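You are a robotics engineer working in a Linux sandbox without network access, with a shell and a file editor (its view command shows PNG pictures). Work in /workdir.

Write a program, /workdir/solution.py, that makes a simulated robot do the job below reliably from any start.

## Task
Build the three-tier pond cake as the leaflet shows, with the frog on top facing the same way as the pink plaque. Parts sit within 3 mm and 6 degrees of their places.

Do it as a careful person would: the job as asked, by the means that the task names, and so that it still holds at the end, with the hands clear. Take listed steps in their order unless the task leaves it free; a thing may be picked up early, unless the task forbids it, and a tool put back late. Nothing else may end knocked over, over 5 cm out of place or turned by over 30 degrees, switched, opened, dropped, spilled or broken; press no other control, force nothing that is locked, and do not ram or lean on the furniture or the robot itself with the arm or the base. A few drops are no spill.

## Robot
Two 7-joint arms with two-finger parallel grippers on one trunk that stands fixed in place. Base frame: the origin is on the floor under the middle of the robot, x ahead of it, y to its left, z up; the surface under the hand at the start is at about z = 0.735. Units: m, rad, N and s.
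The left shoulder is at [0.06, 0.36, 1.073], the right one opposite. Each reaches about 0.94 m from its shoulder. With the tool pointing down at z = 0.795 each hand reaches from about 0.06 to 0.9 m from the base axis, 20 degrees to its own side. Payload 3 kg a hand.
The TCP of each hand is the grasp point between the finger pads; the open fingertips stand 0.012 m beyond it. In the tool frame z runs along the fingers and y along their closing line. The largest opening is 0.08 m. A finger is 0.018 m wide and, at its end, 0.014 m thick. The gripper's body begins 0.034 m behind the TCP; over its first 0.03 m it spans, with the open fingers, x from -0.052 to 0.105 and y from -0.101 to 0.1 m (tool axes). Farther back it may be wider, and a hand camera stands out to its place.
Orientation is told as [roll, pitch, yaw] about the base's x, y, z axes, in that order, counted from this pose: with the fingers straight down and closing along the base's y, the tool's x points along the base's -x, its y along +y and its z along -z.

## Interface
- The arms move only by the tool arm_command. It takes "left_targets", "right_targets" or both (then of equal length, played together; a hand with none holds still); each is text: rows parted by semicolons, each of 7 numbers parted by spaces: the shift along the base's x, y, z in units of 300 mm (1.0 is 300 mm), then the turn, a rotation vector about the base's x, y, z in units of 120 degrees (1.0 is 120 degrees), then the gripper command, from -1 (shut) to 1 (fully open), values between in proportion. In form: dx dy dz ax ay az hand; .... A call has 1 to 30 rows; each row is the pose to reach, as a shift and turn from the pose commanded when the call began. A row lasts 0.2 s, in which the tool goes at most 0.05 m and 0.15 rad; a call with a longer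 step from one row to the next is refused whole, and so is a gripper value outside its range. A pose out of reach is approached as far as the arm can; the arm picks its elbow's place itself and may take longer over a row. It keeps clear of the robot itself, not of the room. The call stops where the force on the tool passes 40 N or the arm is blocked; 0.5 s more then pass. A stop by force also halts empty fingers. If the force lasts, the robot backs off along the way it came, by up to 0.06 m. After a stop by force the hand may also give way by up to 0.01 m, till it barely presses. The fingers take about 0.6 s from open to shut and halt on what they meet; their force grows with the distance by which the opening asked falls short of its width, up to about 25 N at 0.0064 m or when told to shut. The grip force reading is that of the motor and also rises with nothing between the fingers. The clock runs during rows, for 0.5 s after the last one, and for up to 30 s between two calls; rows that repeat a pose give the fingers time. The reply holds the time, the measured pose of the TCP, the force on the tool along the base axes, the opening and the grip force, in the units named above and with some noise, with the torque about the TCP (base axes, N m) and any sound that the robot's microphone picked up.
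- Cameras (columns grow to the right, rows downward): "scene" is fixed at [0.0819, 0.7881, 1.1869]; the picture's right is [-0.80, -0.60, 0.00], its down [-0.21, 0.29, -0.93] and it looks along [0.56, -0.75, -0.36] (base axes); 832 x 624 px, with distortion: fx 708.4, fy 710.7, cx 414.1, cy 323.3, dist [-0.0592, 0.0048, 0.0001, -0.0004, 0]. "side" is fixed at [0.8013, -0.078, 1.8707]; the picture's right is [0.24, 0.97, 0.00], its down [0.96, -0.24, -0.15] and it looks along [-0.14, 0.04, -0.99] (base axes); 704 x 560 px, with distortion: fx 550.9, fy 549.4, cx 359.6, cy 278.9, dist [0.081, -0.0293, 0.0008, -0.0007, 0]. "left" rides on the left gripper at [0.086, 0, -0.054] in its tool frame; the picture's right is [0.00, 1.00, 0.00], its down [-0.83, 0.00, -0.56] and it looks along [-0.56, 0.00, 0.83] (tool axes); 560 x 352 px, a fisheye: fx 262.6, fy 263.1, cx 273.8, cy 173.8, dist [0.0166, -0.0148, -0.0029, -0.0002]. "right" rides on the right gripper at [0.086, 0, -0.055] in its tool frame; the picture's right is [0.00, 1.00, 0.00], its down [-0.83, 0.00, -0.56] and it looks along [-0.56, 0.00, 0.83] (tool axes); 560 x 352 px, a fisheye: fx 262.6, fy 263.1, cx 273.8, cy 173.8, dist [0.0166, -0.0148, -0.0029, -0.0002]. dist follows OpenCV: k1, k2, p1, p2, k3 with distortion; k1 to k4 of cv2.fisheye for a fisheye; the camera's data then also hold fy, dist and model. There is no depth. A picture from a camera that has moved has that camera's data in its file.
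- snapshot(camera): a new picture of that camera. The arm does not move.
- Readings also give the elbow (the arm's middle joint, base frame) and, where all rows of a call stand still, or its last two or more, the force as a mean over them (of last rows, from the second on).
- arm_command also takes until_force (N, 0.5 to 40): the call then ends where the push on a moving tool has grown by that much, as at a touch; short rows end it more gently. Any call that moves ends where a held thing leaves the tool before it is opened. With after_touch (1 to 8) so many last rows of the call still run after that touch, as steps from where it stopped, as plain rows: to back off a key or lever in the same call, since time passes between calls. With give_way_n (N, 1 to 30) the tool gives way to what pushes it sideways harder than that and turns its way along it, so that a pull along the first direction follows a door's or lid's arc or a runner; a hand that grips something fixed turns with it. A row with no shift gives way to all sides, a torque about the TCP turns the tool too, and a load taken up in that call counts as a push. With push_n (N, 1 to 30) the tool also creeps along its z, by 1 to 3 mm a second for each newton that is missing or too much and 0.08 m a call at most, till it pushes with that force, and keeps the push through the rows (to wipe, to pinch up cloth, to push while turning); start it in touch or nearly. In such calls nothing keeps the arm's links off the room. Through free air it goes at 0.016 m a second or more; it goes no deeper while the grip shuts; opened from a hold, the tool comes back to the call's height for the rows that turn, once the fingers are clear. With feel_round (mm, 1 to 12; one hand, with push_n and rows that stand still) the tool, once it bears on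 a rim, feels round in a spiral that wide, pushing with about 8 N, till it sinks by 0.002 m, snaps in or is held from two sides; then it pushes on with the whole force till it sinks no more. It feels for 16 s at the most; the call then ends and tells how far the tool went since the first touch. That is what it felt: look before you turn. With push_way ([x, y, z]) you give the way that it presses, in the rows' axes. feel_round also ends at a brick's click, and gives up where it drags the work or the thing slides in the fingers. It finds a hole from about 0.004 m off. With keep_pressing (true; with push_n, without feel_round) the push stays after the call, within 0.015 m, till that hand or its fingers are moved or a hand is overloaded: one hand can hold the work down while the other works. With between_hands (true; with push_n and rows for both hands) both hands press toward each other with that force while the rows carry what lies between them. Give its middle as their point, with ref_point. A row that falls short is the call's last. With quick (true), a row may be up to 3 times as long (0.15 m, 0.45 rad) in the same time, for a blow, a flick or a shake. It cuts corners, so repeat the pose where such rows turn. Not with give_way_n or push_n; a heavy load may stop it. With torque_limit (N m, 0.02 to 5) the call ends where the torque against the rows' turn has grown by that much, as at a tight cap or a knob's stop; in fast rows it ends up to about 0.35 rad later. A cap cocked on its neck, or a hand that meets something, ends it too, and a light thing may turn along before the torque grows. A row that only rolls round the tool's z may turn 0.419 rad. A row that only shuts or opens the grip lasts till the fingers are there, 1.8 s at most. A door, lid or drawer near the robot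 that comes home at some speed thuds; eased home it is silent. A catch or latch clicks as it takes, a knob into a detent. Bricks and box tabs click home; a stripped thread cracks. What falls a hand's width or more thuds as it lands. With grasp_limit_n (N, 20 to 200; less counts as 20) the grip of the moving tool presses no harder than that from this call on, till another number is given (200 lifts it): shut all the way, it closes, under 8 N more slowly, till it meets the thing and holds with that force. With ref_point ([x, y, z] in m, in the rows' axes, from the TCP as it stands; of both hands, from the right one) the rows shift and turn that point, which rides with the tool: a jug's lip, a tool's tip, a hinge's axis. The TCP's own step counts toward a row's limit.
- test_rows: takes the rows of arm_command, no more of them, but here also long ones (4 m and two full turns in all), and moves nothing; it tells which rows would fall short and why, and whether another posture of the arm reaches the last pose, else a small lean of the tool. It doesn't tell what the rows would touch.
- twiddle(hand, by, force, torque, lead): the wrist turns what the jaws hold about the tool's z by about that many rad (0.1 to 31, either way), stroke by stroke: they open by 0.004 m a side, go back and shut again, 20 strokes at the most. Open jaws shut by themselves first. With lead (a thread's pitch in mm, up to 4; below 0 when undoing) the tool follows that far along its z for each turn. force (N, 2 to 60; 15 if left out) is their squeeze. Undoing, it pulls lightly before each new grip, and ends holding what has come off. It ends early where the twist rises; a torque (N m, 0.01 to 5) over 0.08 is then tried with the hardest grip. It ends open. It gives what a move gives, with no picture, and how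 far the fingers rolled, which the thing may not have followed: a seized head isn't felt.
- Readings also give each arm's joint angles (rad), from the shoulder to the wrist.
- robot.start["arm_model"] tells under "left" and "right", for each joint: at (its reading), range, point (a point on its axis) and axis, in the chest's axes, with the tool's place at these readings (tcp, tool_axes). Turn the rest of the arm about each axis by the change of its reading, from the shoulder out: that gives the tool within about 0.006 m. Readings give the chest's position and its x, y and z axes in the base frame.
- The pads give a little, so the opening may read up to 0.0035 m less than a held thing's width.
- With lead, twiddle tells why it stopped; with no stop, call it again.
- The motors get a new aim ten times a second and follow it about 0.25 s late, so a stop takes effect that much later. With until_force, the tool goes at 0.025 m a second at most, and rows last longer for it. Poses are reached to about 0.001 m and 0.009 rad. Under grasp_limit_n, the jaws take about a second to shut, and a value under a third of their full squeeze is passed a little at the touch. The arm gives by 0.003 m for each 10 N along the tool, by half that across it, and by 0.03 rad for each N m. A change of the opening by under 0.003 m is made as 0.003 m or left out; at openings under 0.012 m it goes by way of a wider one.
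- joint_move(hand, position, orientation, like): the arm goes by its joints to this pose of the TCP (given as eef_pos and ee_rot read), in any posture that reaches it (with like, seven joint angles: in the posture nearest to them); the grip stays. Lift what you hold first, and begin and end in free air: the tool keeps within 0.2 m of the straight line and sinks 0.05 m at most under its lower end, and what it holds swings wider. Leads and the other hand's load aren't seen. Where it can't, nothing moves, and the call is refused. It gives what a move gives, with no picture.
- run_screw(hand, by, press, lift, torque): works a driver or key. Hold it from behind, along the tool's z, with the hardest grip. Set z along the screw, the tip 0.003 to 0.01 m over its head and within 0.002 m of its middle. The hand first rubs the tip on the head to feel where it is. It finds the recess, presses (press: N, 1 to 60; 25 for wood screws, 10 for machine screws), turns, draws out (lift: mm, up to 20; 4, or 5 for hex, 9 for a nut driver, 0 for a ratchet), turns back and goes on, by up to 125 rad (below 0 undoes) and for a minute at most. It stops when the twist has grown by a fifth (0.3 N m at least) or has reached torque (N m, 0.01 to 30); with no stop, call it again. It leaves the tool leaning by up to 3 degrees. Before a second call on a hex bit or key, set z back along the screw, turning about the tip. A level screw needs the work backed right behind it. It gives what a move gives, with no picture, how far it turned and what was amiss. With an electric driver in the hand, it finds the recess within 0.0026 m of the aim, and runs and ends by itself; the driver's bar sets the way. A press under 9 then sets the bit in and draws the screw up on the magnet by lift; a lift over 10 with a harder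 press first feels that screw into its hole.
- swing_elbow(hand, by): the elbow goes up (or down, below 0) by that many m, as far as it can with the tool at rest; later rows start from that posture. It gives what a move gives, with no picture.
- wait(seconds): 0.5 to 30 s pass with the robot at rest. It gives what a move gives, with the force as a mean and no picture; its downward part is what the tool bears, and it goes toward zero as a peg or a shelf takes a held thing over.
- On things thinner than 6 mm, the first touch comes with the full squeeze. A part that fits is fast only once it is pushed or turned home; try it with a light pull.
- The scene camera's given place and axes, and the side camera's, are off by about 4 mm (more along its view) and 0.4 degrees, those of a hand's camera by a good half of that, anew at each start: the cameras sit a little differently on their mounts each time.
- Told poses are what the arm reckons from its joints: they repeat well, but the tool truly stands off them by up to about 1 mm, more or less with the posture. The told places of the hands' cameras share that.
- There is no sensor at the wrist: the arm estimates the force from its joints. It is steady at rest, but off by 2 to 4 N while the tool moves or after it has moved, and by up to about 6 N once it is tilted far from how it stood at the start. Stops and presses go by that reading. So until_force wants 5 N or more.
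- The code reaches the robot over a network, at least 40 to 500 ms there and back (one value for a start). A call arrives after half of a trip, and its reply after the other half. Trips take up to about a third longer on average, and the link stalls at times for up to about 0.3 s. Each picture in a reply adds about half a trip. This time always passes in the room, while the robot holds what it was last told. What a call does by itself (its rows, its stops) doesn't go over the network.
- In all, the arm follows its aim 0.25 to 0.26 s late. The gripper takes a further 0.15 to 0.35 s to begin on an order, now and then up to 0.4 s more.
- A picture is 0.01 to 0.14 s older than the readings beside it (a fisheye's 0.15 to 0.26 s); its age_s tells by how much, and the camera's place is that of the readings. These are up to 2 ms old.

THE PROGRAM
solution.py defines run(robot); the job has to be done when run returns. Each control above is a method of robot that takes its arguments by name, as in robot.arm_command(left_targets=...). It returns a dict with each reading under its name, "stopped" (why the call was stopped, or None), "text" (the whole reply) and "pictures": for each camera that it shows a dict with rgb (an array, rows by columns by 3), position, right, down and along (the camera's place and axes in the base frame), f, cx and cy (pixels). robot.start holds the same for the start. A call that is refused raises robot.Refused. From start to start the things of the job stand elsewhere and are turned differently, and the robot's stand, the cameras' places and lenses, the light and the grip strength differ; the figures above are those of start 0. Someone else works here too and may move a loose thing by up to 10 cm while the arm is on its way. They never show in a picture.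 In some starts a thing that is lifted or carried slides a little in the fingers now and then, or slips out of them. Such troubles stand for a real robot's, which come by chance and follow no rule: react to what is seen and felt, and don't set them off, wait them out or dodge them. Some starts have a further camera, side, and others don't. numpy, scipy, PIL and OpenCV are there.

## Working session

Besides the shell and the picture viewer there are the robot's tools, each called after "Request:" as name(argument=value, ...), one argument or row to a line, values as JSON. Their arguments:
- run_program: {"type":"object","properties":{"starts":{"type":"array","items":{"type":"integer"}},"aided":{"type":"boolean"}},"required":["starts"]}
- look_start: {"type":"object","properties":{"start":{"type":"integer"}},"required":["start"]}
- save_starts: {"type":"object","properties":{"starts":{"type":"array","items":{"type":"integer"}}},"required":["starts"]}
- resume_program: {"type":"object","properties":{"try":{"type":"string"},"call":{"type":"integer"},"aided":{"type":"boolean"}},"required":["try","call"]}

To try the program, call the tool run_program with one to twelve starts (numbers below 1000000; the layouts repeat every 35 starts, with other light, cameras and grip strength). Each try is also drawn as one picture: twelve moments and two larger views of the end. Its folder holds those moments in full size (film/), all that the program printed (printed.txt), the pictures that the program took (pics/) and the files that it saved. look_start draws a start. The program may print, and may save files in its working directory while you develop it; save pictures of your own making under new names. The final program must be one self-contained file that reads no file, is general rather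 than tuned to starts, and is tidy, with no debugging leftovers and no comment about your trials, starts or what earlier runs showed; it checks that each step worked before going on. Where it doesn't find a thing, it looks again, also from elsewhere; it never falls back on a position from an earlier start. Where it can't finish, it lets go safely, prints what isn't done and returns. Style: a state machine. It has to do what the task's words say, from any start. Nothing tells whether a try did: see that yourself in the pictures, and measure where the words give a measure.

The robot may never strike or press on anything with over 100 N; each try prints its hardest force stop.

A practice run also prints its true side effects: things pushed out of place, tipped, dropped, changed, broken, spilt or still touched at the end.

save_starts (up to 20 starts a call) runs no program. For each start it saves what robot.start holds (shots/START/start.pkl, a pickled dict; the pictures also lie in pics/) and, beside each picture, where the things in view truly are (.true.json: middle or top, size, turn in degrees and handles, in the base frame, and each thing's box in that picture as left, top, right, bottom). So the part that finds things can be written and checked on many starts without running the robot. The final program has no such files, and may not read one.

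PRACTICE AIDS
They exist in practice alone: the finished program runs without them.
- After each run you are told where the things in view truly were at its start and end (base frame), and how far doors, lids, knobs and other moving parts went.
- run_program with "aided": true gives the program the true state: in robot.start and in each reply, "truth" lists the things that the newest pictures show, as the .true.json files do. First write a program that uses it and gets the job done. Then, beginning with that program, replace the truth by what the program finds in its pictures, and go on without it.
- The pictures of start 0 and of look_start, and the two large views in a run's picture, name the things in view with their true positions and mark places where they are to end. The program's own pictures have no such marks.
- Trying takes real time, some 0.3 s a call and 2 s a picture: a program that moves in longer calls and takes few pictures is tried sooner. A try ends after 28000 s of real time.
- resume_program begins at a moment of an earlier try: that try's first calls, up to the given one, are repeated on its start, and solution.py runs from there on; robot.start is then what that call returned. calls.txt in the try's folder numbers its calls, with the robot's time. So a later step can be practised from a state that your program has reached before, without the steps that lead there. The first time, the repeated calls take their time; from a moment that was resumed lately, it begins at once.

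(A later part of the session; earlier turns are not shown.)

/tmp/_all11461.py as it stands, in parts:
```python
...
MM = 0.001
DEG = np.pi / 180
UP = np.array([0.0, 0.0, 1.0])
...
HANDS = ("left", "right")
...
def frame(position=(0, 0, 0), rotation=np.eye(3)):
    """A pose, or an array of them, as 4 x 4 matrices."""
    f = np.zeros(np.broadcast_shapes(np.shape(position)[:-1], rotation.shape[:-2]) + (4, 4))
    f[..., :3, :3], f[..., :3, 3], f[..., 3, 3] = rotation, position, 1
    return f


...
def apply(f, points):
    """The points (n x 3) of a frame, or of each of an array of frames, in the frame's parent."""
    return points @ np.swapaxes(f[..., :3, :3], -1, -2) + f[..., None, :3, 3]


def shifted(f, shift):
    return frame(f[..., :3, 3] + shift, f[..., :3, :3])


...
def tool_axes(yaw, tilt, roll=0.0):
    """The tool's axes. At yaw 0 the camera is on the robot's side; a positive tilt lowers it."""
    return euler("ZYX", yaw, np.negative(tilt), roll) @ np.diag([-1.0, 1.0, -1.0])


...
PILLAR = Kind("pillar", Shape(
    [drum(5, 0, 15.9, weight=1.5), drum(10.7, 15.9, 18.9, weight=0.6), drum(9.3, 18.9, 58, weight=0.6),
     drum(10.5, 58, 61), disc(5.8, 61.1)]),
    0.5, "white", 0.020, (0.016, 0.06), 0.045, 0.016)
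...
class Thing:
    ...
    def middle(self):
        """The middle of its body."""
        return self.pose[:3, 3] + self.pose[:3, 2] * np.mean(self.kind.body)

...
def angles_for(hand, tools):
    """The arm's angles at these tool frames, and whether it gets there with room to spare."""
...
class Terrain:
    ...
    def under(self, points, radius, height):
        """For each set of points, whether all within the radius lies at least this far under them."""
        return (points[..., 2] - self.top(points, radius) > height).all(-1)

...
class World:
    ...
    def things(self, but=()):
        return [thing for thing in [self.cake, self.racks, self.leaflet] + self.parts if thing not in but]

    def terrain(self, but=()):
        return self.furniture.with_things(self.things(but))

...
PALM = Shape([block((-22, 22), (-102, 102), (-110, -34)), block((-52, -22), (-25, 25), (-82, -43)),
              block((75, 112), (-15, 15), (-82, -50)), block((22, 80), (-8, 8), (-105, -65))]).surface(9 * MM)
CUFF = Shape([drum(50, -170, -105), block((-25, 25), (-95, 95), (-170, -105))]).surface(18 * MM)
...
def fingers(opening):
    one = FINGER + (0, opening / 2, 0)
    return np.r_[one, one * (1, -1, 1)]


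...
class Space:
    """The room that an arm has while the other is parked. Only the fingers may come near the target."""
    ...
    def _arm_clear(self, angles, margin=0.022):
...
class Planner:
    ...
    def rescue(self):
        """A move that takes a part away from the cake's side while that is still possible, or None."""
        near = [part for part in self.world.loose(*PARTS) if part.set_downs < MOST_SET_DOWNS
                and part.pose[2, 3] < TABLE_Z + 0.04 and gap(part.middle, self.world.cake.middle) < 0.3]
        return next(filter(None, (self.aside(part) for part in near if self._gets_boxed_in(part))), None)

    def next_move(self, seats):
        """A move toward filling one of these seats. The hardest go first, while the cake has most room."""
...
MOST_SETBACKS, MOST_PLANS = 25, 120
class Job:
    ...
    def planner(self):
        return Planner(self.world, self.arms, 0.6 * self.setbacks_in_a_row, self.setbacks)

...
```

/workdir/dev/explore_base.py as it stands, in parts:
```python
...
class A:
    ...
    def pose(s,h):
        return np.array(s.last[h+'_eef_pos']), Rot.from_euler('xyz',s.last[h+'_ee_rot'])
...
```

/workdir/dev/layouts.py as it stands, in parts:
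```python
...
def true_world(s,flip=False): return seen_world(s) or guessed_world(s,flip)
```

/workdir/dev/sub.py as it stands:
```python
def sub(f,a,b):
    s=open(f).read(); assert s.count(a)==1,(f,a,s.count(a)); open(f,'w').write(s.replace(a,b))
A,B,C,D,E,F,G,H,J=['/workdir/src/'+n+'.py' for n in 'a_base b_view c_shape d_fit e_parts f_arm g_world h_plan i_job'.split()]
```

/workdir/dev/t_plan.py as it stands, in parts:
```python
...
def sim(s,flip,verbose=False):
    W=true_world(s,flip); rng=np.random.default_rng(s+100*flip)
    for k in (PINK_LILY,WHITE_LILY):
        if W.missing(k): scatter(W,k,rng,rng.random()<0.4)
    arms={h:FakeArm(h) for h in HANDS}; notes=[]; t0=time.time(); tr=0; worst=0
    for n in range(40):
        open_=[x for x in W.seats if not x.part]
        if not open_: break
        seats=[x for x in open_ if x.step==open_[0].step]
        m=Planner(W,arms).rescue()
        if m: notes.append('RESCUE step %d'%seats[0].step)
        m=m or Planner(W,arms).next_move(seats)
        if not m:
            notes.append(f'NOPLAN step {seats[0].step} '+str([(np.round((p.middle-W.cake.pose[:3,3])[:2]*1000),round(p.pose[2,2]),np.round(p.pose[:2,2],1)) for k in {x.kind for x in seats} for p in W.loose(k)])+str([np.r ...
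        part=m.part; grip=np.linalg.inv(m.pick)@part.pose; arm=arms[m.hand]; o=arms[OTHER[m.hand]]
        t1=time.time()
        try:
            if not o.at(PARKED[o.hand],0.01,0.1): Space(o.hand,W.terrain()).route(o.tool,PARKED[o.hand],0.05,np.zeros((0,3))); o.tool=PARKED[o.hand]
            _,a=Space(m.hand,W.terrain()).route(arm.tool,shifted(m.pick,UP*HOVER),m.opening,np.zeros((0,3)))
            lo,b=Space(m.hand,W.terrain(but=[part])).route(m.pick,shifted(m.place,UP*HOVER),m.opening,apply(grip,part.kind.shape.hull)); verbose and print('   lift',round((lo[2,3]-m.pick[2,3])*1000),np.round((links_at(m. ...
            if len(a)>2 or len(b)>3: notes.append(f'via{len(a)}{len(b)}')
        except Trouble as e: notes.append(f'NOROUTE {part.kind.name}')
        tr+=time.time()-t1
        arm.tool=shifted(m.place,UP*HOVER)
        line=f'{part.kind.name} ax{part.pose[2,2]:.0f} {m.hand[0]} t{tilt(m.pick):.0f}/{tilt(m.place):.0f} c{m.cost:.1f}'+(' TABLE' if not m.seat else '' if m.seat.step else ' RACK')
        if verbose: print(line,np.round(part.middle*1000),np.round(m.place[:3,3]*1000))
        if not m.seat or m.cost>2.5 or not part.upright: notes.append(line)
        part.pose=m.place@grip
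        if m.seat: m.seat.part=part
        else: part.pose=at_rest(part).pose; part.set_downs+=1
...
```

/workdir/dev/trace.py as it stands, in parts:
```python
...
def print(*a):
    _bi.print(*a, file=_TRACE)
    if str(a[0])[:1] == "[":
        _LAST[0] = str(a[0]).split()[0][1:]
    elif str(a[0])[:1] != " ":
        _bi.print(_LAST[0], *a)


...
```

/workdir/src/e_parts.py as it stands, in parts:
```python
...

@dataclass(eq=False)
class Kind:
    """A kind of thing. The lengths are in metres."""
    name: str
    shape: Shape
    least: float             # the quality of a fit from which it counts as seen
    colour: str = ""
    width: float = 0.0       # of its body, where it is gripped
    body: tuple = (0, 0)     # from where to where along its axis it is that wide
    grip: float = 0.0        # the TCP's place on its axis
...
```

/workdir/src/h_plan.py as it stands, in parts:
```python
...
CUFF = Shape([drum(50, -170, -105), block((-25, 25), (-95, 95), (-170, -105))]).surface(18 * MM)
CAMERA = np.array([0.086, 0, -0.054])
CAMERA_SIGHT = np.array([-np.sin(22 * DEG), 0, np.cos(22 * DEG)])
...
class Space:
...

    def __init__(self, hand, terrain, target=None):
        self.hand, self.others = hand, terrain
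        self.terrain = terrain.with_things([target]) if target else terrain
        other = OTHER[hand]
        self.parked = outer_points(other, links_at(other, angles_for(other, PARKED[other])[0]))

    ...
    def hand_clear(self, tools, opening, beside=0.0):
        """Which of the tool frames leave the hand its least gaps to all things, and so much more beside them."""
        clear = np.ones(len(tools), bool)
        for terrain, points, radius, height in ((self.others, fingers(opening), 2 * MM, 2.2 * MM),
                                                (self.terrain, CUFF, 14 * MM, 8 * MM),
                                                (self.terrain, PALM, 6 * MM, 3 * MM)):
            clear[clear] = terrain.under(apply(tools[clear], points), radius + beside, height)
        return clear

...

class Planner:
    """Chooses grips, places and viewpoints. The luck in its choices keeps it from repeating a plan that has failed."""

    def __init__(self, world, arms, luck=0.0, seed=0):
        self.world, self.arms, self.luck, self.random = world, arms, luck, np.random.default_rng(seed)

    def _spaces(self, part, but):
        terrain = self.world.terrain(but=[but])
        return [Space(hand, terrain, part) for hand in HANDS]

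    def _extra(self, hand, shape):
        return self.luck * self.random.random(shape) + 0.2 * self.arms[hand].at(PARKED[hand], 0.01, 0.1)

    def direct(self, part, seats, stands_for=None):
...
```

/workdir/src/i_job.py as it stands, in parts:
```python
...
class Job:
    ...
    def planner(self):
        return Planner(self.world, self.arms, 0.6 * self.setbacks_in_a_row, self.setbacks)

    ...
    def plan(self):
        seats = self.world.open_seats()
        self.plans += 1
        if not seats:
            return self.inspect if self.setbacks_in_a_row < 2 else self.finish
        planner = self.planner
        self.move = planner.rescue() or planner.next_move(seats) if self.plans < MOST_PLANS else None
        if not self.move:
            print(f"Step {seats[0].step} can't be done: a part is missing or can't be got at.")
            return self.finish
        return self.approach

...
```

View /workdir/pics/tmp.png

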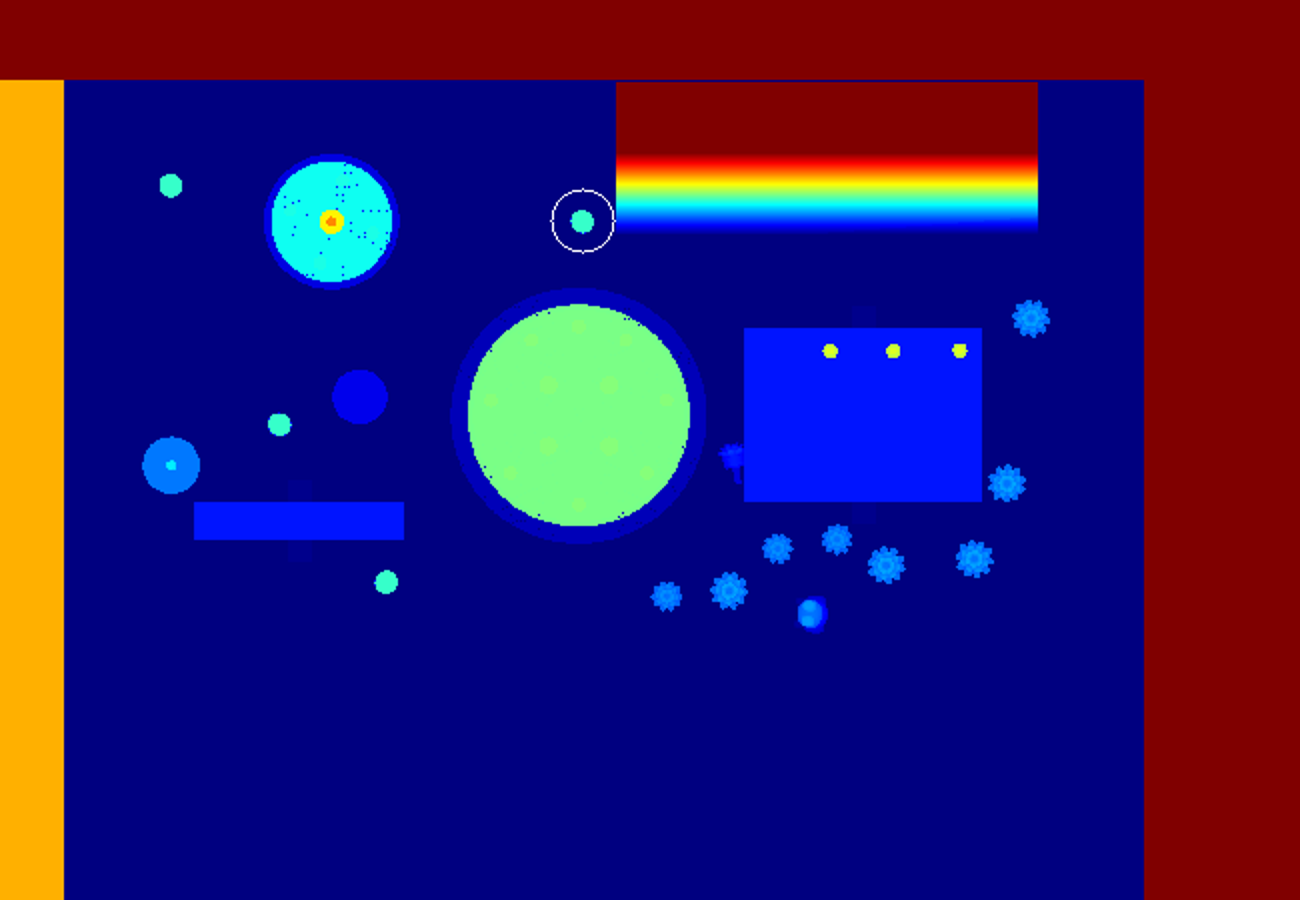

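```bash
cd /workdir/dev && export OPENBLAS_NUM_THREADS=1; cat > t_tmp.py <<'E'
from t_plan import *
W=true_world(30); p=[p for p in W.parts if p.kind is PILLAR and abs(p.middle[0]-0.878)<0.01][0]
for h in HANDS:
  sp=Space(h,W.terrain(but=[p]),p)
  for z,short in ((0.045,0),(0.0525,0.006)):
    print(h,z)
    for t in range(-63,46,6):
        tools=frame(p.pose[:3,3]+UP*z,tool_axes(np.arange(0,360,3)*DEG,t*DEG))@frame(-UP*short); opening=0.026
        a,f=angles_for(h,tools); arm=sp._arm_clear(a)
        fi=sp.others.under(apply(tools,fingers(opening)),0.002,0.0022); cu=sp.terrain.under(apply(tools,CUFF),0.014,0.008); pa=sp.terrain.under(apply(tools,PALM),0.006,0.003)
        r,f2=angles_for(h,shifted(tools,UP*0.12)); f2&=abs(r-a).max(1)<0.9; f2&=sp._arm_clear(r)
        s=''.join(np.select([~f,~fi,~pa,~cu,~arm,~f2],list('-FPCAU'),'o'))
        if set(s)-set('-'): print(f'{t:4d}',s)
E
python t_tmp.py
```

```text
left 0.045
 -51 ----------------------------------------------------PP------------------------------------------------------------------
 -45 ---------------------------------------------------PPPPP----------------------------------------------------------------
 -39 ---------------------------------------------------PPPP-----------------------------------------------------------------
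  39 ---------------------------------------------------------------------------------------------------------------PPPP-----
  45 --------------------------------------------------------------------------------------------------------------PPPPPP----
left 0.0525
 -63 -----------------------------------------PPPPP------PP--------PPP-------------------------------------------------------
 -57 -----------------------------------------PPPPP--------------PPPP--------------------------------------------------------
 -51 ------------------------------------------PPPP-------P------PPPP--------------------------------------------------------
 -45 ----------------------------------------------------PPP----PPPP---------------------------------------------------------
 -39 ---------------------------------------------------PPPPPPPPPP-----------------------------------------------------------
  39 P--------------------------------------------------------------------------------------------------------PPPPPPPPPPPPPPP
  45 PPP----------------------------------------------------------------------------------------------------PPPP---PPPPP----P
right 0.045
right 0.0525
```

```bash
cd /workdir && export OPENBLAS_NUM_THREADS=1 && PYTHONPATH=dev python - <<'E'
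from sub import *
sub(H,'''    def __init__(self, hand, terrain, target=None):
        self.hand, self.others = hand, terrain
''','''    def __init__(self, hand, terrain, target=None, palm_gap=PALM_GAP):
        self.hand, self.others, self.palm_gap = hand, terrain, palm_gap
''')
sub(H,'''(self.terrain, PALM, 6 * MM, 3 * MM)):''','''(self.terrain, PALM, self.palm_gap, 3 * MM)):''')
sub(H,'''CAMERA = np.array''','''PALM_GAP, LEAST_PALM_GAP = 6 * MM, 2 * MM
CAMERA = np.array''')
sub(H,'''class Planner:
    """Chooses grips, places and viewpoints. The luck in its choices keeps it from repeating a plan that has failed."""

    def __init__(self, world, arms, luck=0.0, seed=0):
        self.world, self.arms, self.luck, self.random = world, arms, luck, np.random.default_rng(seed)
''','''@dataclass
class Planner:
    """Chooses grips, places and viewpoints. The luck in its choices keeps it from repeating a plan that has failed."""
    world: World
    arms: dict
    random: np.random.Generator
    luck: float = 0.0
    palm_gap: float = PALM_GAP
''')
sub(H,'Space(hand, terrain, part) for hand in HANDS]','Space(hand, terrain, part, self.palm_gap) for hand in HANDS]')
sub(J,'Planner(self.world, self.arms, 0.6 * self.setbacks_in_a_row, self.setbacks)','Planner(self.world, self.arms, np.random.default_rng(self.setbacks), 0.6 * self.setbacks_in_a_row)')
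sub(J,'''        planner = self.planner
        self.move = planner.rescue() or planner.next_move(seats) if self.plans < MOST_PLANS else None
''','''        usual, tight = self.planner, replace(self.planner, palm_gap=LEAST_PALM_GAP)
        self.move = self.plans < MOST_PLANS and (usual.rescue() or usual.next_move(seats) or tight.next_move(seats))
''')
s=open('dev/t_plan.py').read()
s=s.replace("Planner(W,arms)","Planner(W,arms,rng)").replace("        if not m:\n","        if not m:\n            m=Planner(W,arms,rng,0,LEAST_PALM_GAP).next_move(seats); notes.append('TIGHT')\n        if not m:\n")
s=s.replace("notes.append(f'NOROUTE {part.kind.name}')","notes.append(f'NOROUTE {part.kind.name}'); pickle.dump(([(t.kind.name,t.pose) for t in W.things()],W.things().index(part),m.hand,m.pick,m.place,m.opening,arm.tool,o.tool),open('/tmp/noroute.pkl','wb'))")
open('dev/t_plan.py','w').write(s)
E
cd dev; python t_plan.py 0 30 | grep -v lift | head -8;  python t_plan.py 0 34 | tail -22
```

```text
white lily ax-0 l t-6/-0 c7.2 TABLE [ 644. -134.  746.] [493. 121. 751.]
pillar ax1 l t29/29 c2.1 [914. 429. 773.] [715.  52. 836.]
pillar ax1 l t-12/-12 c0.2 [518. 214. 773.] [654.  -9. 836.]
pillar ax1 l t-0/-0 c0.0 [675. 320. 773.] [715.  -9. 836.]
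30 0 4 moves 7s (routes 0) RESCUE step 2; white lily ax-0 l t-6/-0 c7.2 TABLE; TIGHT; NOPLAN step 2 [(array([194.,  -4.]), 1, array([0., 0.]))][array([ 30., -30.])]
   lift 190 [[0.0, -0.0, 190.0], [-14.0, 548.0, 190.0]]
pink lily ax1 r t-24/-24 c0.7 [ 564. -491.  763.] [550.  57. 826.]
   lift 30 [[-0.0, 0.0, 30.0], [-105.0, 163.0, 101.0]]
pink lily ax1 r t-0/-0 c0.5 [ 655. -281.  763.] [ 550. -118.  826.]
   lift 140 [[-0.0, 0.0, 140.0], [116.0, 329.0, 140.0]]
yellow lily ax1 r t-24/-24 c0.5 [ 362. -291.  762.] [478.  38. 826.]
   lift 190 [[0.0, 0.0, 190.0], [-152.0, -221.0, 190.0]]
middle tier ax1 l t-0/-0 c0.2 [687. 191. 807.] [535. -30. 922.]
white lily ax1 l t-12/-12 c0.5 [ 368. -143.  762.] [535. -73. 917.]
   lift 250 [[0.0, -0.0, 250.0], [74.0, 535.0, 250.0]]
white lily ax1 r t-44/-44 c1.3 [ 461. -523.  762.] [535.  12. 917.]
   lift 190 [[0.0, 0.0, 190.0], [112.0, 421.0, 192.0]]
white lily ax1 r t-0/-0 c0.5 [ 380. -451.  762.] [492. -30. 917.]
   lift 250 [[-0.0, 0.0, 250.0], [207.0, 180.0, 250.0]]
white lily ax1 r t-0/-0 c0.5 [ 371. -210.  762.] [578. -30. 917.]
   lift 140 [[-0.0, -0.0, 140.0], [-19.0, -256.0, 242.0]]
small tier ax1 l t-12/-12 c0.4 [554. 226. 753.] [535. -30. 957.]
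   lift 190 [[-0.0, -0.0, 190.0], [-34.0, -348.0, 278.0]]
lily pad ax1 l t-12/-12 c0.2 [569. 318. 742.] [535. -30. 984.]
   lift 250 [[-0.0, -0.0, 250.0], [185.0, 45.0, 281.0]]
frog ax1 l t-12/-12 c0.5 [350. -76. 754.] [ 535.  -30. 1001.]
34 0 20 moves 17s (routes 2) yellow lily ax1 r t-45/-45 c4.9; NOROUTE white lily
```

```bash
cd /workdir; ls; wc -l src/*.py; cat src/h_plan.py
```

```text
__pycache__
dev
pics
runs
shots
solution.py
src
start0
   110 src/a_base.py
   122 src/b_view.py
   131 src/c_shape.py
   146 src/d_fit.py
   174 src/e_parts.py
   178 src/f_arm.py
   467 src/g_world.py
   413 src/h_plan.py
   431 src/i_job.py
  2172 total


# ---------------------------------------------------------------- room to move

# The hand in its tool frame.
FINGER = Shape([block((-9, 9), (0, 14), (-6, 12)), block((-10, 10), (4, 20), (-16, -6)),
                block((-11, 11), (8, 26), (-34, -16))]).surface(5 * MM)
PALM = Shape([block((-22, 22), (-102, 102), (-110, -34)), block((-52, -22), (-25, 25), (-82, -43)),
              block((75, 112), (-15, 15), (-82, -50)), block((22, 80), (-8, 8), (-105, -65))]).surface(9 * MM)
CUFF = Shape([drum(50, -170, -105), block((-25, 25), (-95, 95), (-170, -105))]).surface(18 * MM)
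PALM_GAP, LEAST_PALM_GAP = 6 * MM, 2 * MM
CAMERA = np.array([0.086, 0, -0.054])
CAMERA_SIGHT = np.array([-np.sin(22 * DEG), 0, np.cos(22 * DEG)])
TRUNK_X = 0.178
PARKED = {"left": frame((0.38, 0.50, 1.12), tool_axes(0, 0)), "right": frame((0.40, -0.36, 1.12), tool_axes(0, 0))}
OTHER = dict(zip(HANDS, HANDS[::-1]))
BALL_RADII = np.array([0.06, 0.065, 0.06, 0.05, 0.065, 0.065, 0.13])


def fingers(opening):
    one = FINGER + (0, opening / 2, 0)
    return np.r_[one, one * (1, -1, 1)]


def arm_balls(hand, links):
    """The middles of the balls that cover an arm from its wrist to its elbow."""
    along, outward = links.fore_axes[..., 0], SIDE[hand] * links.fore_axes[..., 1]
    wrist, elbow = links.wrist, links.elbow
    return np.stack([links.flange, wrist, wrist + 0.07 * outward, wrist + 0.06 * outward - 0.12 * along,
                     (2 * wrist + elbow) / 3, (wrist + 2 * elbow) / 3, elbow], -2)


def outer_points(hand, links):
    """Points along the whole of an arm and its hand."""
    palm = apply(links.tool, np.array([(0.02, -0.07, -0.06), (0.02, 0.07, -0.06)]))
    return np.concatenate([arm_balls(hand, links), palm], -2)


def blocked_sight(terrain, eyes, point):
    """From which of these eyes something stands in the way to the point."""
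    line = point + np.linspace(0.1, 0.9, 24)[:, None] * (eyes[..., None, :] - point)
    return (line[..., 2] < terrain.top(line)).any(-1)


class Space:
    """The room that an arm has while the other is parked. Only the fingers may come near the target."""

    def __init__(self, hand, terrain, target=None, palm_gap=PALM_GAP):
        self.hand, self.others, self.palm_gap = hand, terrain, palm_gap
        self.terrain = terrain.with_things([target]) if target else terrain
        other = OTHER[hand]
        self.parked = outer_points(other, links_at(other, angles_for(other, PARKED[other])[0]))

    def _arm_clear(self, angles, margin=0.022):
        links = links_at(self.hand, angles)
        balls = arm_balls(self.hand, links)
        clear = (balls[:, :3, 0] > TRUNK_X + margin).all(1)
        for ball, radius in zip(balls.swapaxes(0, 1), BALL_RADII):
            clear &= ball[:, 2] - radius > self.terrain.top(ball, radius + margin)
        apart = np.linalg.norm(outer_points(self.hand, links)[:, :, None] - self.parked, axis=-1)
        return clear & (apart.min((1, 2)) > 0.15 + margin)

    def hand_clear(self, tools, opening, beside=0.0):
        """Which of the tool frames leave the hand its least gaps to all things, and so much more beside them."""
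        clear = np.ones(len(tools), bool)
        for terrain, points, radius, height in ((self.others, fingers(opening), 2 * MM, 2.2 * MM),
                                                (self.terrain, CUFF, 14 * MM, 8 * MM),
                                                (self.terrain, PALM, self.palm_gap, 3 * MM)):
            clear[clear] = terrain.under(apply(tools[clear], points), radius + beside, height)
        return clear

    def rate(self, tools, opening, watched=None):
        """How awkward each tool frame is for working at the watched point; infinite where it won't do."""
        angles, fit = angles_for(self.hand, tools)
        if fit.any():
            fit[fit] = self._arm_clear(angles[fit])
            fit[fit] = self.hand_clear(tools[fit], opening)
        costs = np.full(len(tools), np.inf)
        if fit.any():
            tools, angles = tools[fit], angles[fit]
            raised, reached = angles_for(self.hand, shifted(tools, UP * 0.12))
            reached &= (abs(raised - angles).max(1) < 0.9) & self._arm_clear(raised)
            _, rise, dip, roll, bend, twist = angles.T
            posture = (0.2 * abs(roll) + 0.05 * abs(twist) + 0.5 * (bend < 0.5) + 3 * np.maximum(0.7 - rise - dip, 0)
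                       + 4 * np.maximum(-SIDE[self.hand] * tools[:, 1, 3] - 0.1, 0))
            cramped = sum(cost * ~self.hand_clear(tools, opening, beside * MM)
                          for beside, cost in ((2, 1.5), (6, 0.4), (12, 0.4)))
            eyes = apply(tools, CAMERA[None])[:, 0] + UP * HOVER
            blind = 0 if watched is None else 2 * blocked_sight(self.others, eyes, watched)
            costs[fit] = np.where(reached, posture + cramped + blind, np.inf)
        return costs

    def passable(self, first, last, opening, load):
        """Whether the arm's joints may go straight from the first angles to the last, with these points in the hand."""
        angles = np.linspace(first, last, int(abs(last - first).max() / 0.05) + 3)
        tools = links_at(self.hand, angles).tool
        return (self._arm_clear(angles, 0.01).all() and self.hand_clear(tools, opening, -CELL).all()
                and self.terrain.low.under(apply(tools, np.r_[load, fingers(opening), PALM]), 18 * MM, 15 * MM).all())

    def route(self, start, goal, opening, load, low=False):
        """The tool frame to which the arm first rises, and its angles along a way from there to over the goal."""
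        for bends in ((0, 0), (0, 1), (1, 0), (1, 1), (2, 2)):
            for rise in (0, 0.03, 0.06, 0.1, 0.14, 0.19, 0.25, 0.32):
                level = min(start[2, 3], goal[2, 3]) + rise
                ends = [at_height(end, max(end[2, 3], level)) for end in (start, goal)]
                ways = [self._inward(end)[:bend + 1] for end, bend in zip(ends, bends)]
                angles, reached = angles_for(self.hand, np.array(ways[0] + ways[1][:2][::-1]))
                reached[0] = level <= start[2, 3] or abs(links_at(self.hand, angles[0]).tool - ends[0]).max() < 0.004
                if reached.all() and all(self.passable(*leg, opening, load) for leg in zip(angles, angles[1:])):
                    sloped = self._kept_low(start, level, angles, opening, load) if low else None
                    return sloped or (ends[0], angles)
        raise NoWay(f"there is no free way for the {self.hand} arm")

    def _kept_low(self, start, level, angles, opening, load):
        """The same way, climbing on a slope so that a part is no higher than need be; None if that isn't free."""
        for lift, share in itertools.product((0.025, 0.04, 0.055, 0.08), (0.75, 0.5, 0.3)):
            lifted = shifted(start, UP * lift)
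            first, crest = angles_for(self.hand, lifted)[0], angles[0] + share * (angles[1] - angles[0])
            if lifted[2, 3] < level - 0.02 and self.passable(first, crest, opening, load):
                return lifted, np.r_[[first, crest], angles[1:]]
        return None

    def _inward(self, tool):
        """The tool frame, one that is drawn toward the middle of the arm's range, and that middle."""
        middle = frame((0.5, SIDE[self.hand] * 0.22, 1.08), tool_axes(0, 0))
        return [tool, shifted(tool, 0.12 * unit((middle - tool)[:3, 3] * (1, 1, 0))), middle]


# ---------------------------------------------------------------- plans

YAWS = np.arange(24) * 15 * DEG
TILTS = np.array([0, -12, 12, -24, 22, 29, -36, 36, -44, 42, -50, -56]) * DEG
FINE_TILTS = np.arange(-57, 46, 3) * DEG
VIEW_TILTS = np.array([0, -15, 15, 28]) * DEG
HOVER = 0.045
SHALLOW = 0.006
TIP_ROOM = 0.0025
MOST_SET_DOWNS = 3
GRIP_PLAYS = np.array([0.012, 0.006])
SKEWS = np.array([0, 15, -15, 30, -30, 45, -45, 90, 78, -78, 62, -62]) * DEG


@dataclass
class Move:
    """Taking a part with the tool at one frame and letting it go at another: at a seat, or on the table."""
    cost: float
    hand: str
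    part: Thing
    pick: np.ndarray
    place: np.ndarray
    opening: float
    seat: Seat = None
    changes: int = 0         # how often its place has been planned anew with the part in the hand


def tilt_cost(tilt):
    return abs(tilt) * (1.5 if tilt > 0 else 1.0)


def grips(part, skew, raised):
    """The width between the jaws, and the ways to take the part: where along its axis, and how far short of it."""
    kind = part.kind
    low, high = kind.body
    if abs(skew) > 1:
        span = high * abs(np.sin(skew)) + kind.width / 2 * np.cos(skew)
        return span, [(span / 2 / abs(np.sin(skew)), 0)]
    if part.upright or not kind.topples:
        return kind.width, [(kind.grip, 0), (max(kind.grip, high - 0.011 + raised), SHALLOW)]
    if part.lying and not skew:
        return kind.width, [(kind.grip, 0), (low + 0.008, 0)]
    return kind.width * np.cos(skew) + (high - low) * abs(np.sin(skew)), [((low + high) / 2, 0)]


def pick_batches(space, part, skews, tilts=TILTS, raised=0.0, offsets=(0,)):
    """Batches of tool frames round the part, with their costs and the opening. A skew grips a lying part askew."""
    axis = part.pose[:3, 2]
    if part.lying:
        bearings = bearing_of(axis) + np.array([[0], [np.pi]])
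    else:
        bearings = YAWS[None] + bearing_of(part.pose[:3, 0] if part.kind.keyed else part.middle - SHOULDERS[space.hand])
    if not (part.lying and part.kind.topples):
        skews = offsets = (0,)
    lowest = space.others.top(part.middle) + 0.012 * np.cos(tilts) + 0.009 * abs(np.sin(tilts)) + TIP_ROOM + raised
    for skew in skews:
        width, ways = grips(part, skew, raised)
        wanting, axes = np.ones((len(tilts), len(bearings)), bool), tool_axes(bearings + skew, tilts[:, None, None])
        for (place, short), play, offset in itertools.product(ways, GRIP_PLAYS[GRIP_PLAYS < WIDE - width], offsets):
            point = part.pose[:3, 3] + axis * place
            lifts = np.maximum(lowest - point[2], 0)[:, None, None, None]
            points = point + UP * lifts + offset * heading(bearings + skew)
            tools = (frame(points, axes) @ frame(-UP * short))[wanting]
            costs = space.rate(tools.reshape(-1, 4, 4), width + play, part.middle + UP * part.kind.width / 2)
            costs = costs.reshape(tools.shape[:2]) + 2 * abs(skew) + 200 * (GRIP_PLAYS[0] - play + short + abs(offset))
            for (row, column), batch, cost in zip(np.argwhere(wanting), tools, costs):
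                if np.isfinite(cost).any():
                    wanting[row, column] = False
                    yield batch, cost + tilt_cost(tilts[row]), width + play


def picks(space, part, skews=(0,)):
    """The usual grips of the part, the best first; where it stands too tight for those, higher ones in finer steps."""
    batches = (list(pick_batches(space, part, skews))
               or pick_batches(space, part, skews, FINE_TILTS, 3.5 * MM, (0, 5 * MM, -5 * MM)))
    return sorted(batches, key=lambda batch: batch[1].min())


def follow(tool, planned, part):
    """The tool frame moved along with a part from its planned pose to its present one."""
    column = 2 if part.lying else 0
    before, after = (bearing_of(thing.pose[:3, column]) for thing in (planned, part))
    rotation = turn(UP * (after - before) * (part.lying or part.kind.keyed))
    return frame(part.middle + rotation @ (tool[:3, 3] - planned.middle), rotation @ tool[:3, :3])


def centred(grip, kind):
    """A part's pose in the tool's frame once the jaws have pushed its axis into their middle plane."""
    axis, point = grip[:3, 2], grip[:3, 3] + kind.grip * grip[:3, 2]
    rotation = turn(np.cross(axis, unit(axis * (1, 0, 1)))) @ grip[:3, :3]
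    return frame(point * (1, 0, 1) - kind.grip * rotation[:, 2], rotation)


def seat_places(space, seat, goal, hold, opening):
    """The tool's frames, and their costs, that put a part held like this into its seat, for each turn of it."""
    tools = spun(goal, YAWS) @ hold
    return tools, space.rate(tools, opening, goal[:3, 3] + UP * (seat.kind.pin + 4 * MM))


def allowed_turns(kind):
    """Which of the 24 turns of a part leave it right for its seat."""
    return np.cos(2 * np.pi * YAWS / kind.repeat) > 0.9999 if kind.keyed else np.ones(len(YAWS), bool)


@dataclass
class Planner:
    """Chooses grips, places and viewpoints. The luck in its choices keeps it from repeating a plan that has failed."""
    world: World
    arms: dict
    random: np.random.Generator
    luck: float = 0.0
    palm_gap: float = PALM_GAP

    def _spaces(self, part, but):
        terrain = self.world.terrain(but=[but])
        return [Space(hand, terrain, part, self.palm_gap) for hand in HANDS]

    def _extra(self, hand, shape):
        return self.luck * self.random.random(shape) + 0.2 * self.arms[hand].at(PARKED[hand], 0.01, 0.1)

    def direct(self, part, seats, stands_for=None):
        """For each of these seats to which the part can go straight, the best move."""
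        best = {}
        for space in self._spaces(part, stands_for or part):
            for tools, costs, opening in picks(space, part):
                hold = np.linalg.inv(part.pose) @ tools[0]
                allowed = allowed_turns(part.kind)[np.arange(len(YAWS)) - np.arange(len(tools))[:, None]]
                for seat in seats:
                    least = best[seat].cost if seat in best else np.inf
                    if hold[2, 2] >= -0.35 or costs.min() >= least:
                        continue
                    places, place_costs = seat_places(space, seat, self.world.seat_pose(seat), hold, opening)
                    total = costs[:, None] + place_costs + self._extra(space.hand, allowed.shape)
                    total[~allowed] = np.inf
                    pick, place = np.unravel_index(total.argmin(), total.shape)
                    if total.min() < least:
                        best[seat] = Move(total.min(), space.hand, part, tools[pick], places[place], opening, seat)
        return best

    def free_spots(self, part):
        """The roomiest spots of the table."""
        points = map_points(2)
        bare = self.world.terrain(but=[part]).top(points) < TABLE_Z + 1 * MM
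        room = ndimage.distance_transform_edt(bare) * 2 * CELL
        handy = np.minimum(room, 0.1) - 0.2 * np.hypot(points[..., 0] - 0.55, abs(points[..., 1]) - 0.25)
        usable = self.world.over_table(points, 0.025 + part.kind.footprint) & (room > 0.008 + part.kind.footprint)
        return list(itertools.islice(peaks((handy + 1) * usable, points, 0.07, 0), 10))

    @staticmethod
    def set_downs(space, kind, grip, opening, spots):
        """Ways to put a part, held like this, on the table: cost, tool frame and the part as it will rest."""
        upright = np.arctan2(-grip[0, 2], -grip[2, 2])
        leans = np.array([0, 90, -90, 77, -77, 103, -103, 180]) * DEG
        tilts = wrap(upright + leans) if abs(grip[1, 2]) < 0.9 else TILTS[:3]
        for spot, tilt in itertools.product(spots, tilts[abs(tilts) < 70 * DEG]):
            tools = frame(rotation=tool_axes(YAWS[::2], tilt))
            pose = tools[0] @ grip
            if 0.27 < abs(pose[2, 2]) < 0.99 or not kind.topples and pose[2, 2] < 0.99:
                continue
            low = min(apply(pose, kind.shape.hull)[:, 2].min() + kind.fringe * (abs(pose[2, 2]) < 0.5),
                      apply(tools[0], fingers(opening))[:, 2].min() - TIP_ROOM)
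            middles = apply(tools @ grip, UP[None] * np.mean(kind.body))[:, 0]
            tools = shifted(tools, spot - middles * (1, 1, 0) - UP * low)
            costs = space.rate(tools, opening, spot + UP * 0.02) + tilt_cost(tilt)
            for index in np.argsort(costs)[:np.isfinite(costs).sum()]:
                yield costs[index], tools[index], at_rest(Thing(kind, tools[index] @ grip))

    def onward(self, move, tool, seats):
        """A new end for a move whose part is held by the tool at this frame: one of the seats, or else the table."""
        part, hold = move.part, np.linalg.inv(move.part.pose) @ tool
        space, move = Space(move.hand, self.world.terrain(but=[part])), replace(move, changes=move.changes + 1)
        for seat in seats if hold[2, 2] < -0.35 else ():
            places, costs = seat_places(space, seat, self.world.seat_pose(seat), hold, move.opening)
            costs = np.where(allowed_turns(part.kind), costs + self._extra(move.hand, len(costs)), np.inf)
            if np.isfinite(costs).any():
                return replace(move, place=places[costs.argmin()], seat=seat)
        spots = self.random.permutation(self.free_spots(part)) if move.changes > 2 else self.free_spots(part)
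        ways = self.set_downs(space, part.kind, np.linalg.inv(hold), move.opening, spots)
        return next((replace(move, place=place, seat=None) for _, place, _ in ways), None)

    def _table_moves(self, part):
        """Moves that put the part on a free spot, each with the part as it will rest there."""
        spots = self.free_spots(part)
        options = [(costs.min(), space, tools[costs.argmin()], opening) for space in self._spaces(part, part)
                   for tools, costs, opening in picks(space, part, SKEWS)]
        options.sort(key=lambda option: option[0] + self._extra(option[1].hand, ()))
        for pick_cost, space, pick, opening in options:
            grip = np.linalg.inv(pick) @ part.pose
            for cost, place, rested in self.set_downs(Space(space.hand, space.others), part.kind, grip, opening, spots):
                yield Move(pick_cost + cost, space.hand, part, pick, place, opening), rested

    def by_the_rack(self, part, seats):
        """A move that stands a lying part up in a hole from where it can go straight to a seat, or None."""
        moves = self.direct(part, self.world.free_holes(part.kind)).values() if part.lying else ()
        return next((move for move in sorted(moves, key=lambda move: move.cost)
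                     if self.direct(Thing(part.kind, self.world.seat_pose(move.seat)), seats, stands_for=part)), None)

    def by_the_table(self, part, seats):
        """A move to the table from where the part can go straight to one of the seats, or None."""
        tried, found = [], []
        for move, rested in self._table_moves(part):
            if not rested.upside_down and not any(alike(rested, other, 0.02, 25 * DEG) for other in tried):
                tried.append(rested)
                onward = [other.cost for other in self.direct(rested, seats, stands_for=part).values()]
                found += [(move.cost + min(onward) + rested.upright, move)] if onward else []
            if len(found) > 3 or len(tried) > 40:
                break
        return min(found, key=lambda item: item[0])[1] if found else None

    def aside(self, part):
        """A move of the part to a free spot elsewhere, or None. If it can be helped, it won't be upside down there."""
        spare = None
        for move, rested in self._table_moves(part):
            if gap(rested.middle, part.middle) > 0.06 or part.upside_down and not rested.upside_down:
                if not rested.upside_down:
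                    return move
                spare = spare or move
        return spare

    def _shared_out(self, parts, seats):
        """The direct moves with which most of the parts get a seat each; the nearest seats are left for the others."""
        options = [self.direct(part, [seat for seat in seats if seat.kind is part.kind]) for part in parts]
        spare = [100 + 100 * self.world.seat_pose(seat)[0, 3] for seat in seats]
        costs = [[moves[seat].cost if seat in moves else cost + 100 * (seat.kind is not part.kind)
                  for seat, cost in zip(seats, spare)] for part, moves in zip(parts, options)]
        pairs = zip(*linear_sum_assignment(np.reshape(costs, (len(parts), len(seats)))))
        return [options[row][seats[column]] for row, column in pairs if costs[row][column] < 100]

    def _detour(self, part, seats):
        """A first move for a part that can't go straight to any of the seats, or None."""
        seats = [seat for seat in seats if seat.kind is part.kind]
        move = self.by_the_rack(part, seats) or self.by_the_table(part, seats)
        if not move and part.lying:
            move = self.by_the_table(part, self.world.rack_seats(part.kind))
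        return move or (self.aside(part) if part.upside_down else None)

    def _gets_boxed_in(self, part):
        """Whether no hand will get at the part where it is, once the cake has grown."""
        world = self.world
        step = next(seat.step for seat in world.seats if seat.kind is part.kind)
        built = [Thing(seat.kind, world.seat_pose(seat)) for seat in world.seats if seat.step <= step]
        terrain = world.furniture.with_things([world.cake, world.racks, world.leaflet] + built)
        return not any(next(pick_batches(Space(hand, terrain, part), part, SKEWS), None) for hand in HANDS)

    def rescue(self):
        """A move that takes a part away from the cake's side while that is still possible, or None."""
        near = [part for part in self.world.loose(*PARTS) if part.set_downs < MOST_SET_DOWNS
                and part.pose[2, 3] < TABLE_Z + 0.04 and gap(part.middle, self.world.cake.middle) < 0.3]
        return next(filter(None, (self.aside(part) for part in near if self._gets_boxed_in(part))), None)

    def next_move(self, seats):
        """A move toward filling one of these seats. The hardest go first, while the cake has most room."""
        parts = [part for part in self.world.loose(*PARTS) if any(seat.kind is part.kind for seat in seats)]
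        moves = self._shared_out(parts, seats)
        stuck = [part for part in parts if all(move.part is not part for move in moves)]
        for part in stuck:
            can_wait = part.upright and moves
            if not can_wait and part.set_downs < 2 * MOST_SET_DOWNS and (move := self._detour(part, seats)):
                return move
        if moves:
            return max(moves, key=lambda move: move.cost + 5 * (not move.part.upright) - 4 * self._extra(move.hand, ()))
        others = [other for other in self.world.loose(*PARTS) if other not in parts]
        near = [other for other in others if any(gap(other.middle, part.middle) < 0.2 for part in parts)]
        near.sort(key=lambda other: min(gap(other.middle, part.middle) for part in parts))
        fresh = [part for part in parts + near if part.set_downs < MOST_SET_DOWNS]
        return next(filter(None, map(self.aside, sorted(fresh, key=lambda part: part.set_downs))), None)

    def viewpoint(self, point, distance, terrain, sights, hands=HANDS, yaw=None, tilts=VIEW_TILTS):
        """The hand and the tool frame from which to look at a point from about this distance, or None."""
        yaws, tilts, farther, askance = grid(YAWS, tilts, [1, 1.15, 1.3], [0, -0.45, 0.45]).reshape(-1, 4).T
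        axes = tool_axes(yaws, tilts)
        eyes = point - (distance * farther)[:, None] * unit(axes @ CAMERA_SIGHT + askance[:, None] * axes[..., 1])
        tools, best = frame(eyes - axes @ CAMERA, axes), (np.inf, None)
        hidden = np.any([blocked_sight(sights, eyes, point + shift) for shift in square(0.01, 0.01)[::2]], 0)
        for hand in hands:
            turned = abs(wrap(yaws - (yaw_of(self.arms[hand].tool) + np.pi if yaw is None else yaw)))
            costs = (abs(tilts) * 2 + (farther - 1) * 5 + abs(askance) * 6 + turned * (0.2 if yaw is None else 1.5)
                     + 3 * self._extra(hand, len(tools)) + np.where(hidden, np.inf, 0)
                     + 4 * max(-SIDE[hand] * point[1], 0))
            space = Space(hand, terrain)
            for some in np.array_split(np.argsort(costs), 24):
                if costs[some[0]] < best[0]:
                    total = costs[some] + space.rate(tools[some], WIDE)
                    best = min(best, (total.min(), (hand, tools[some[total.argmin()]])), key=lambda item: item[0])
        return best[1]
```

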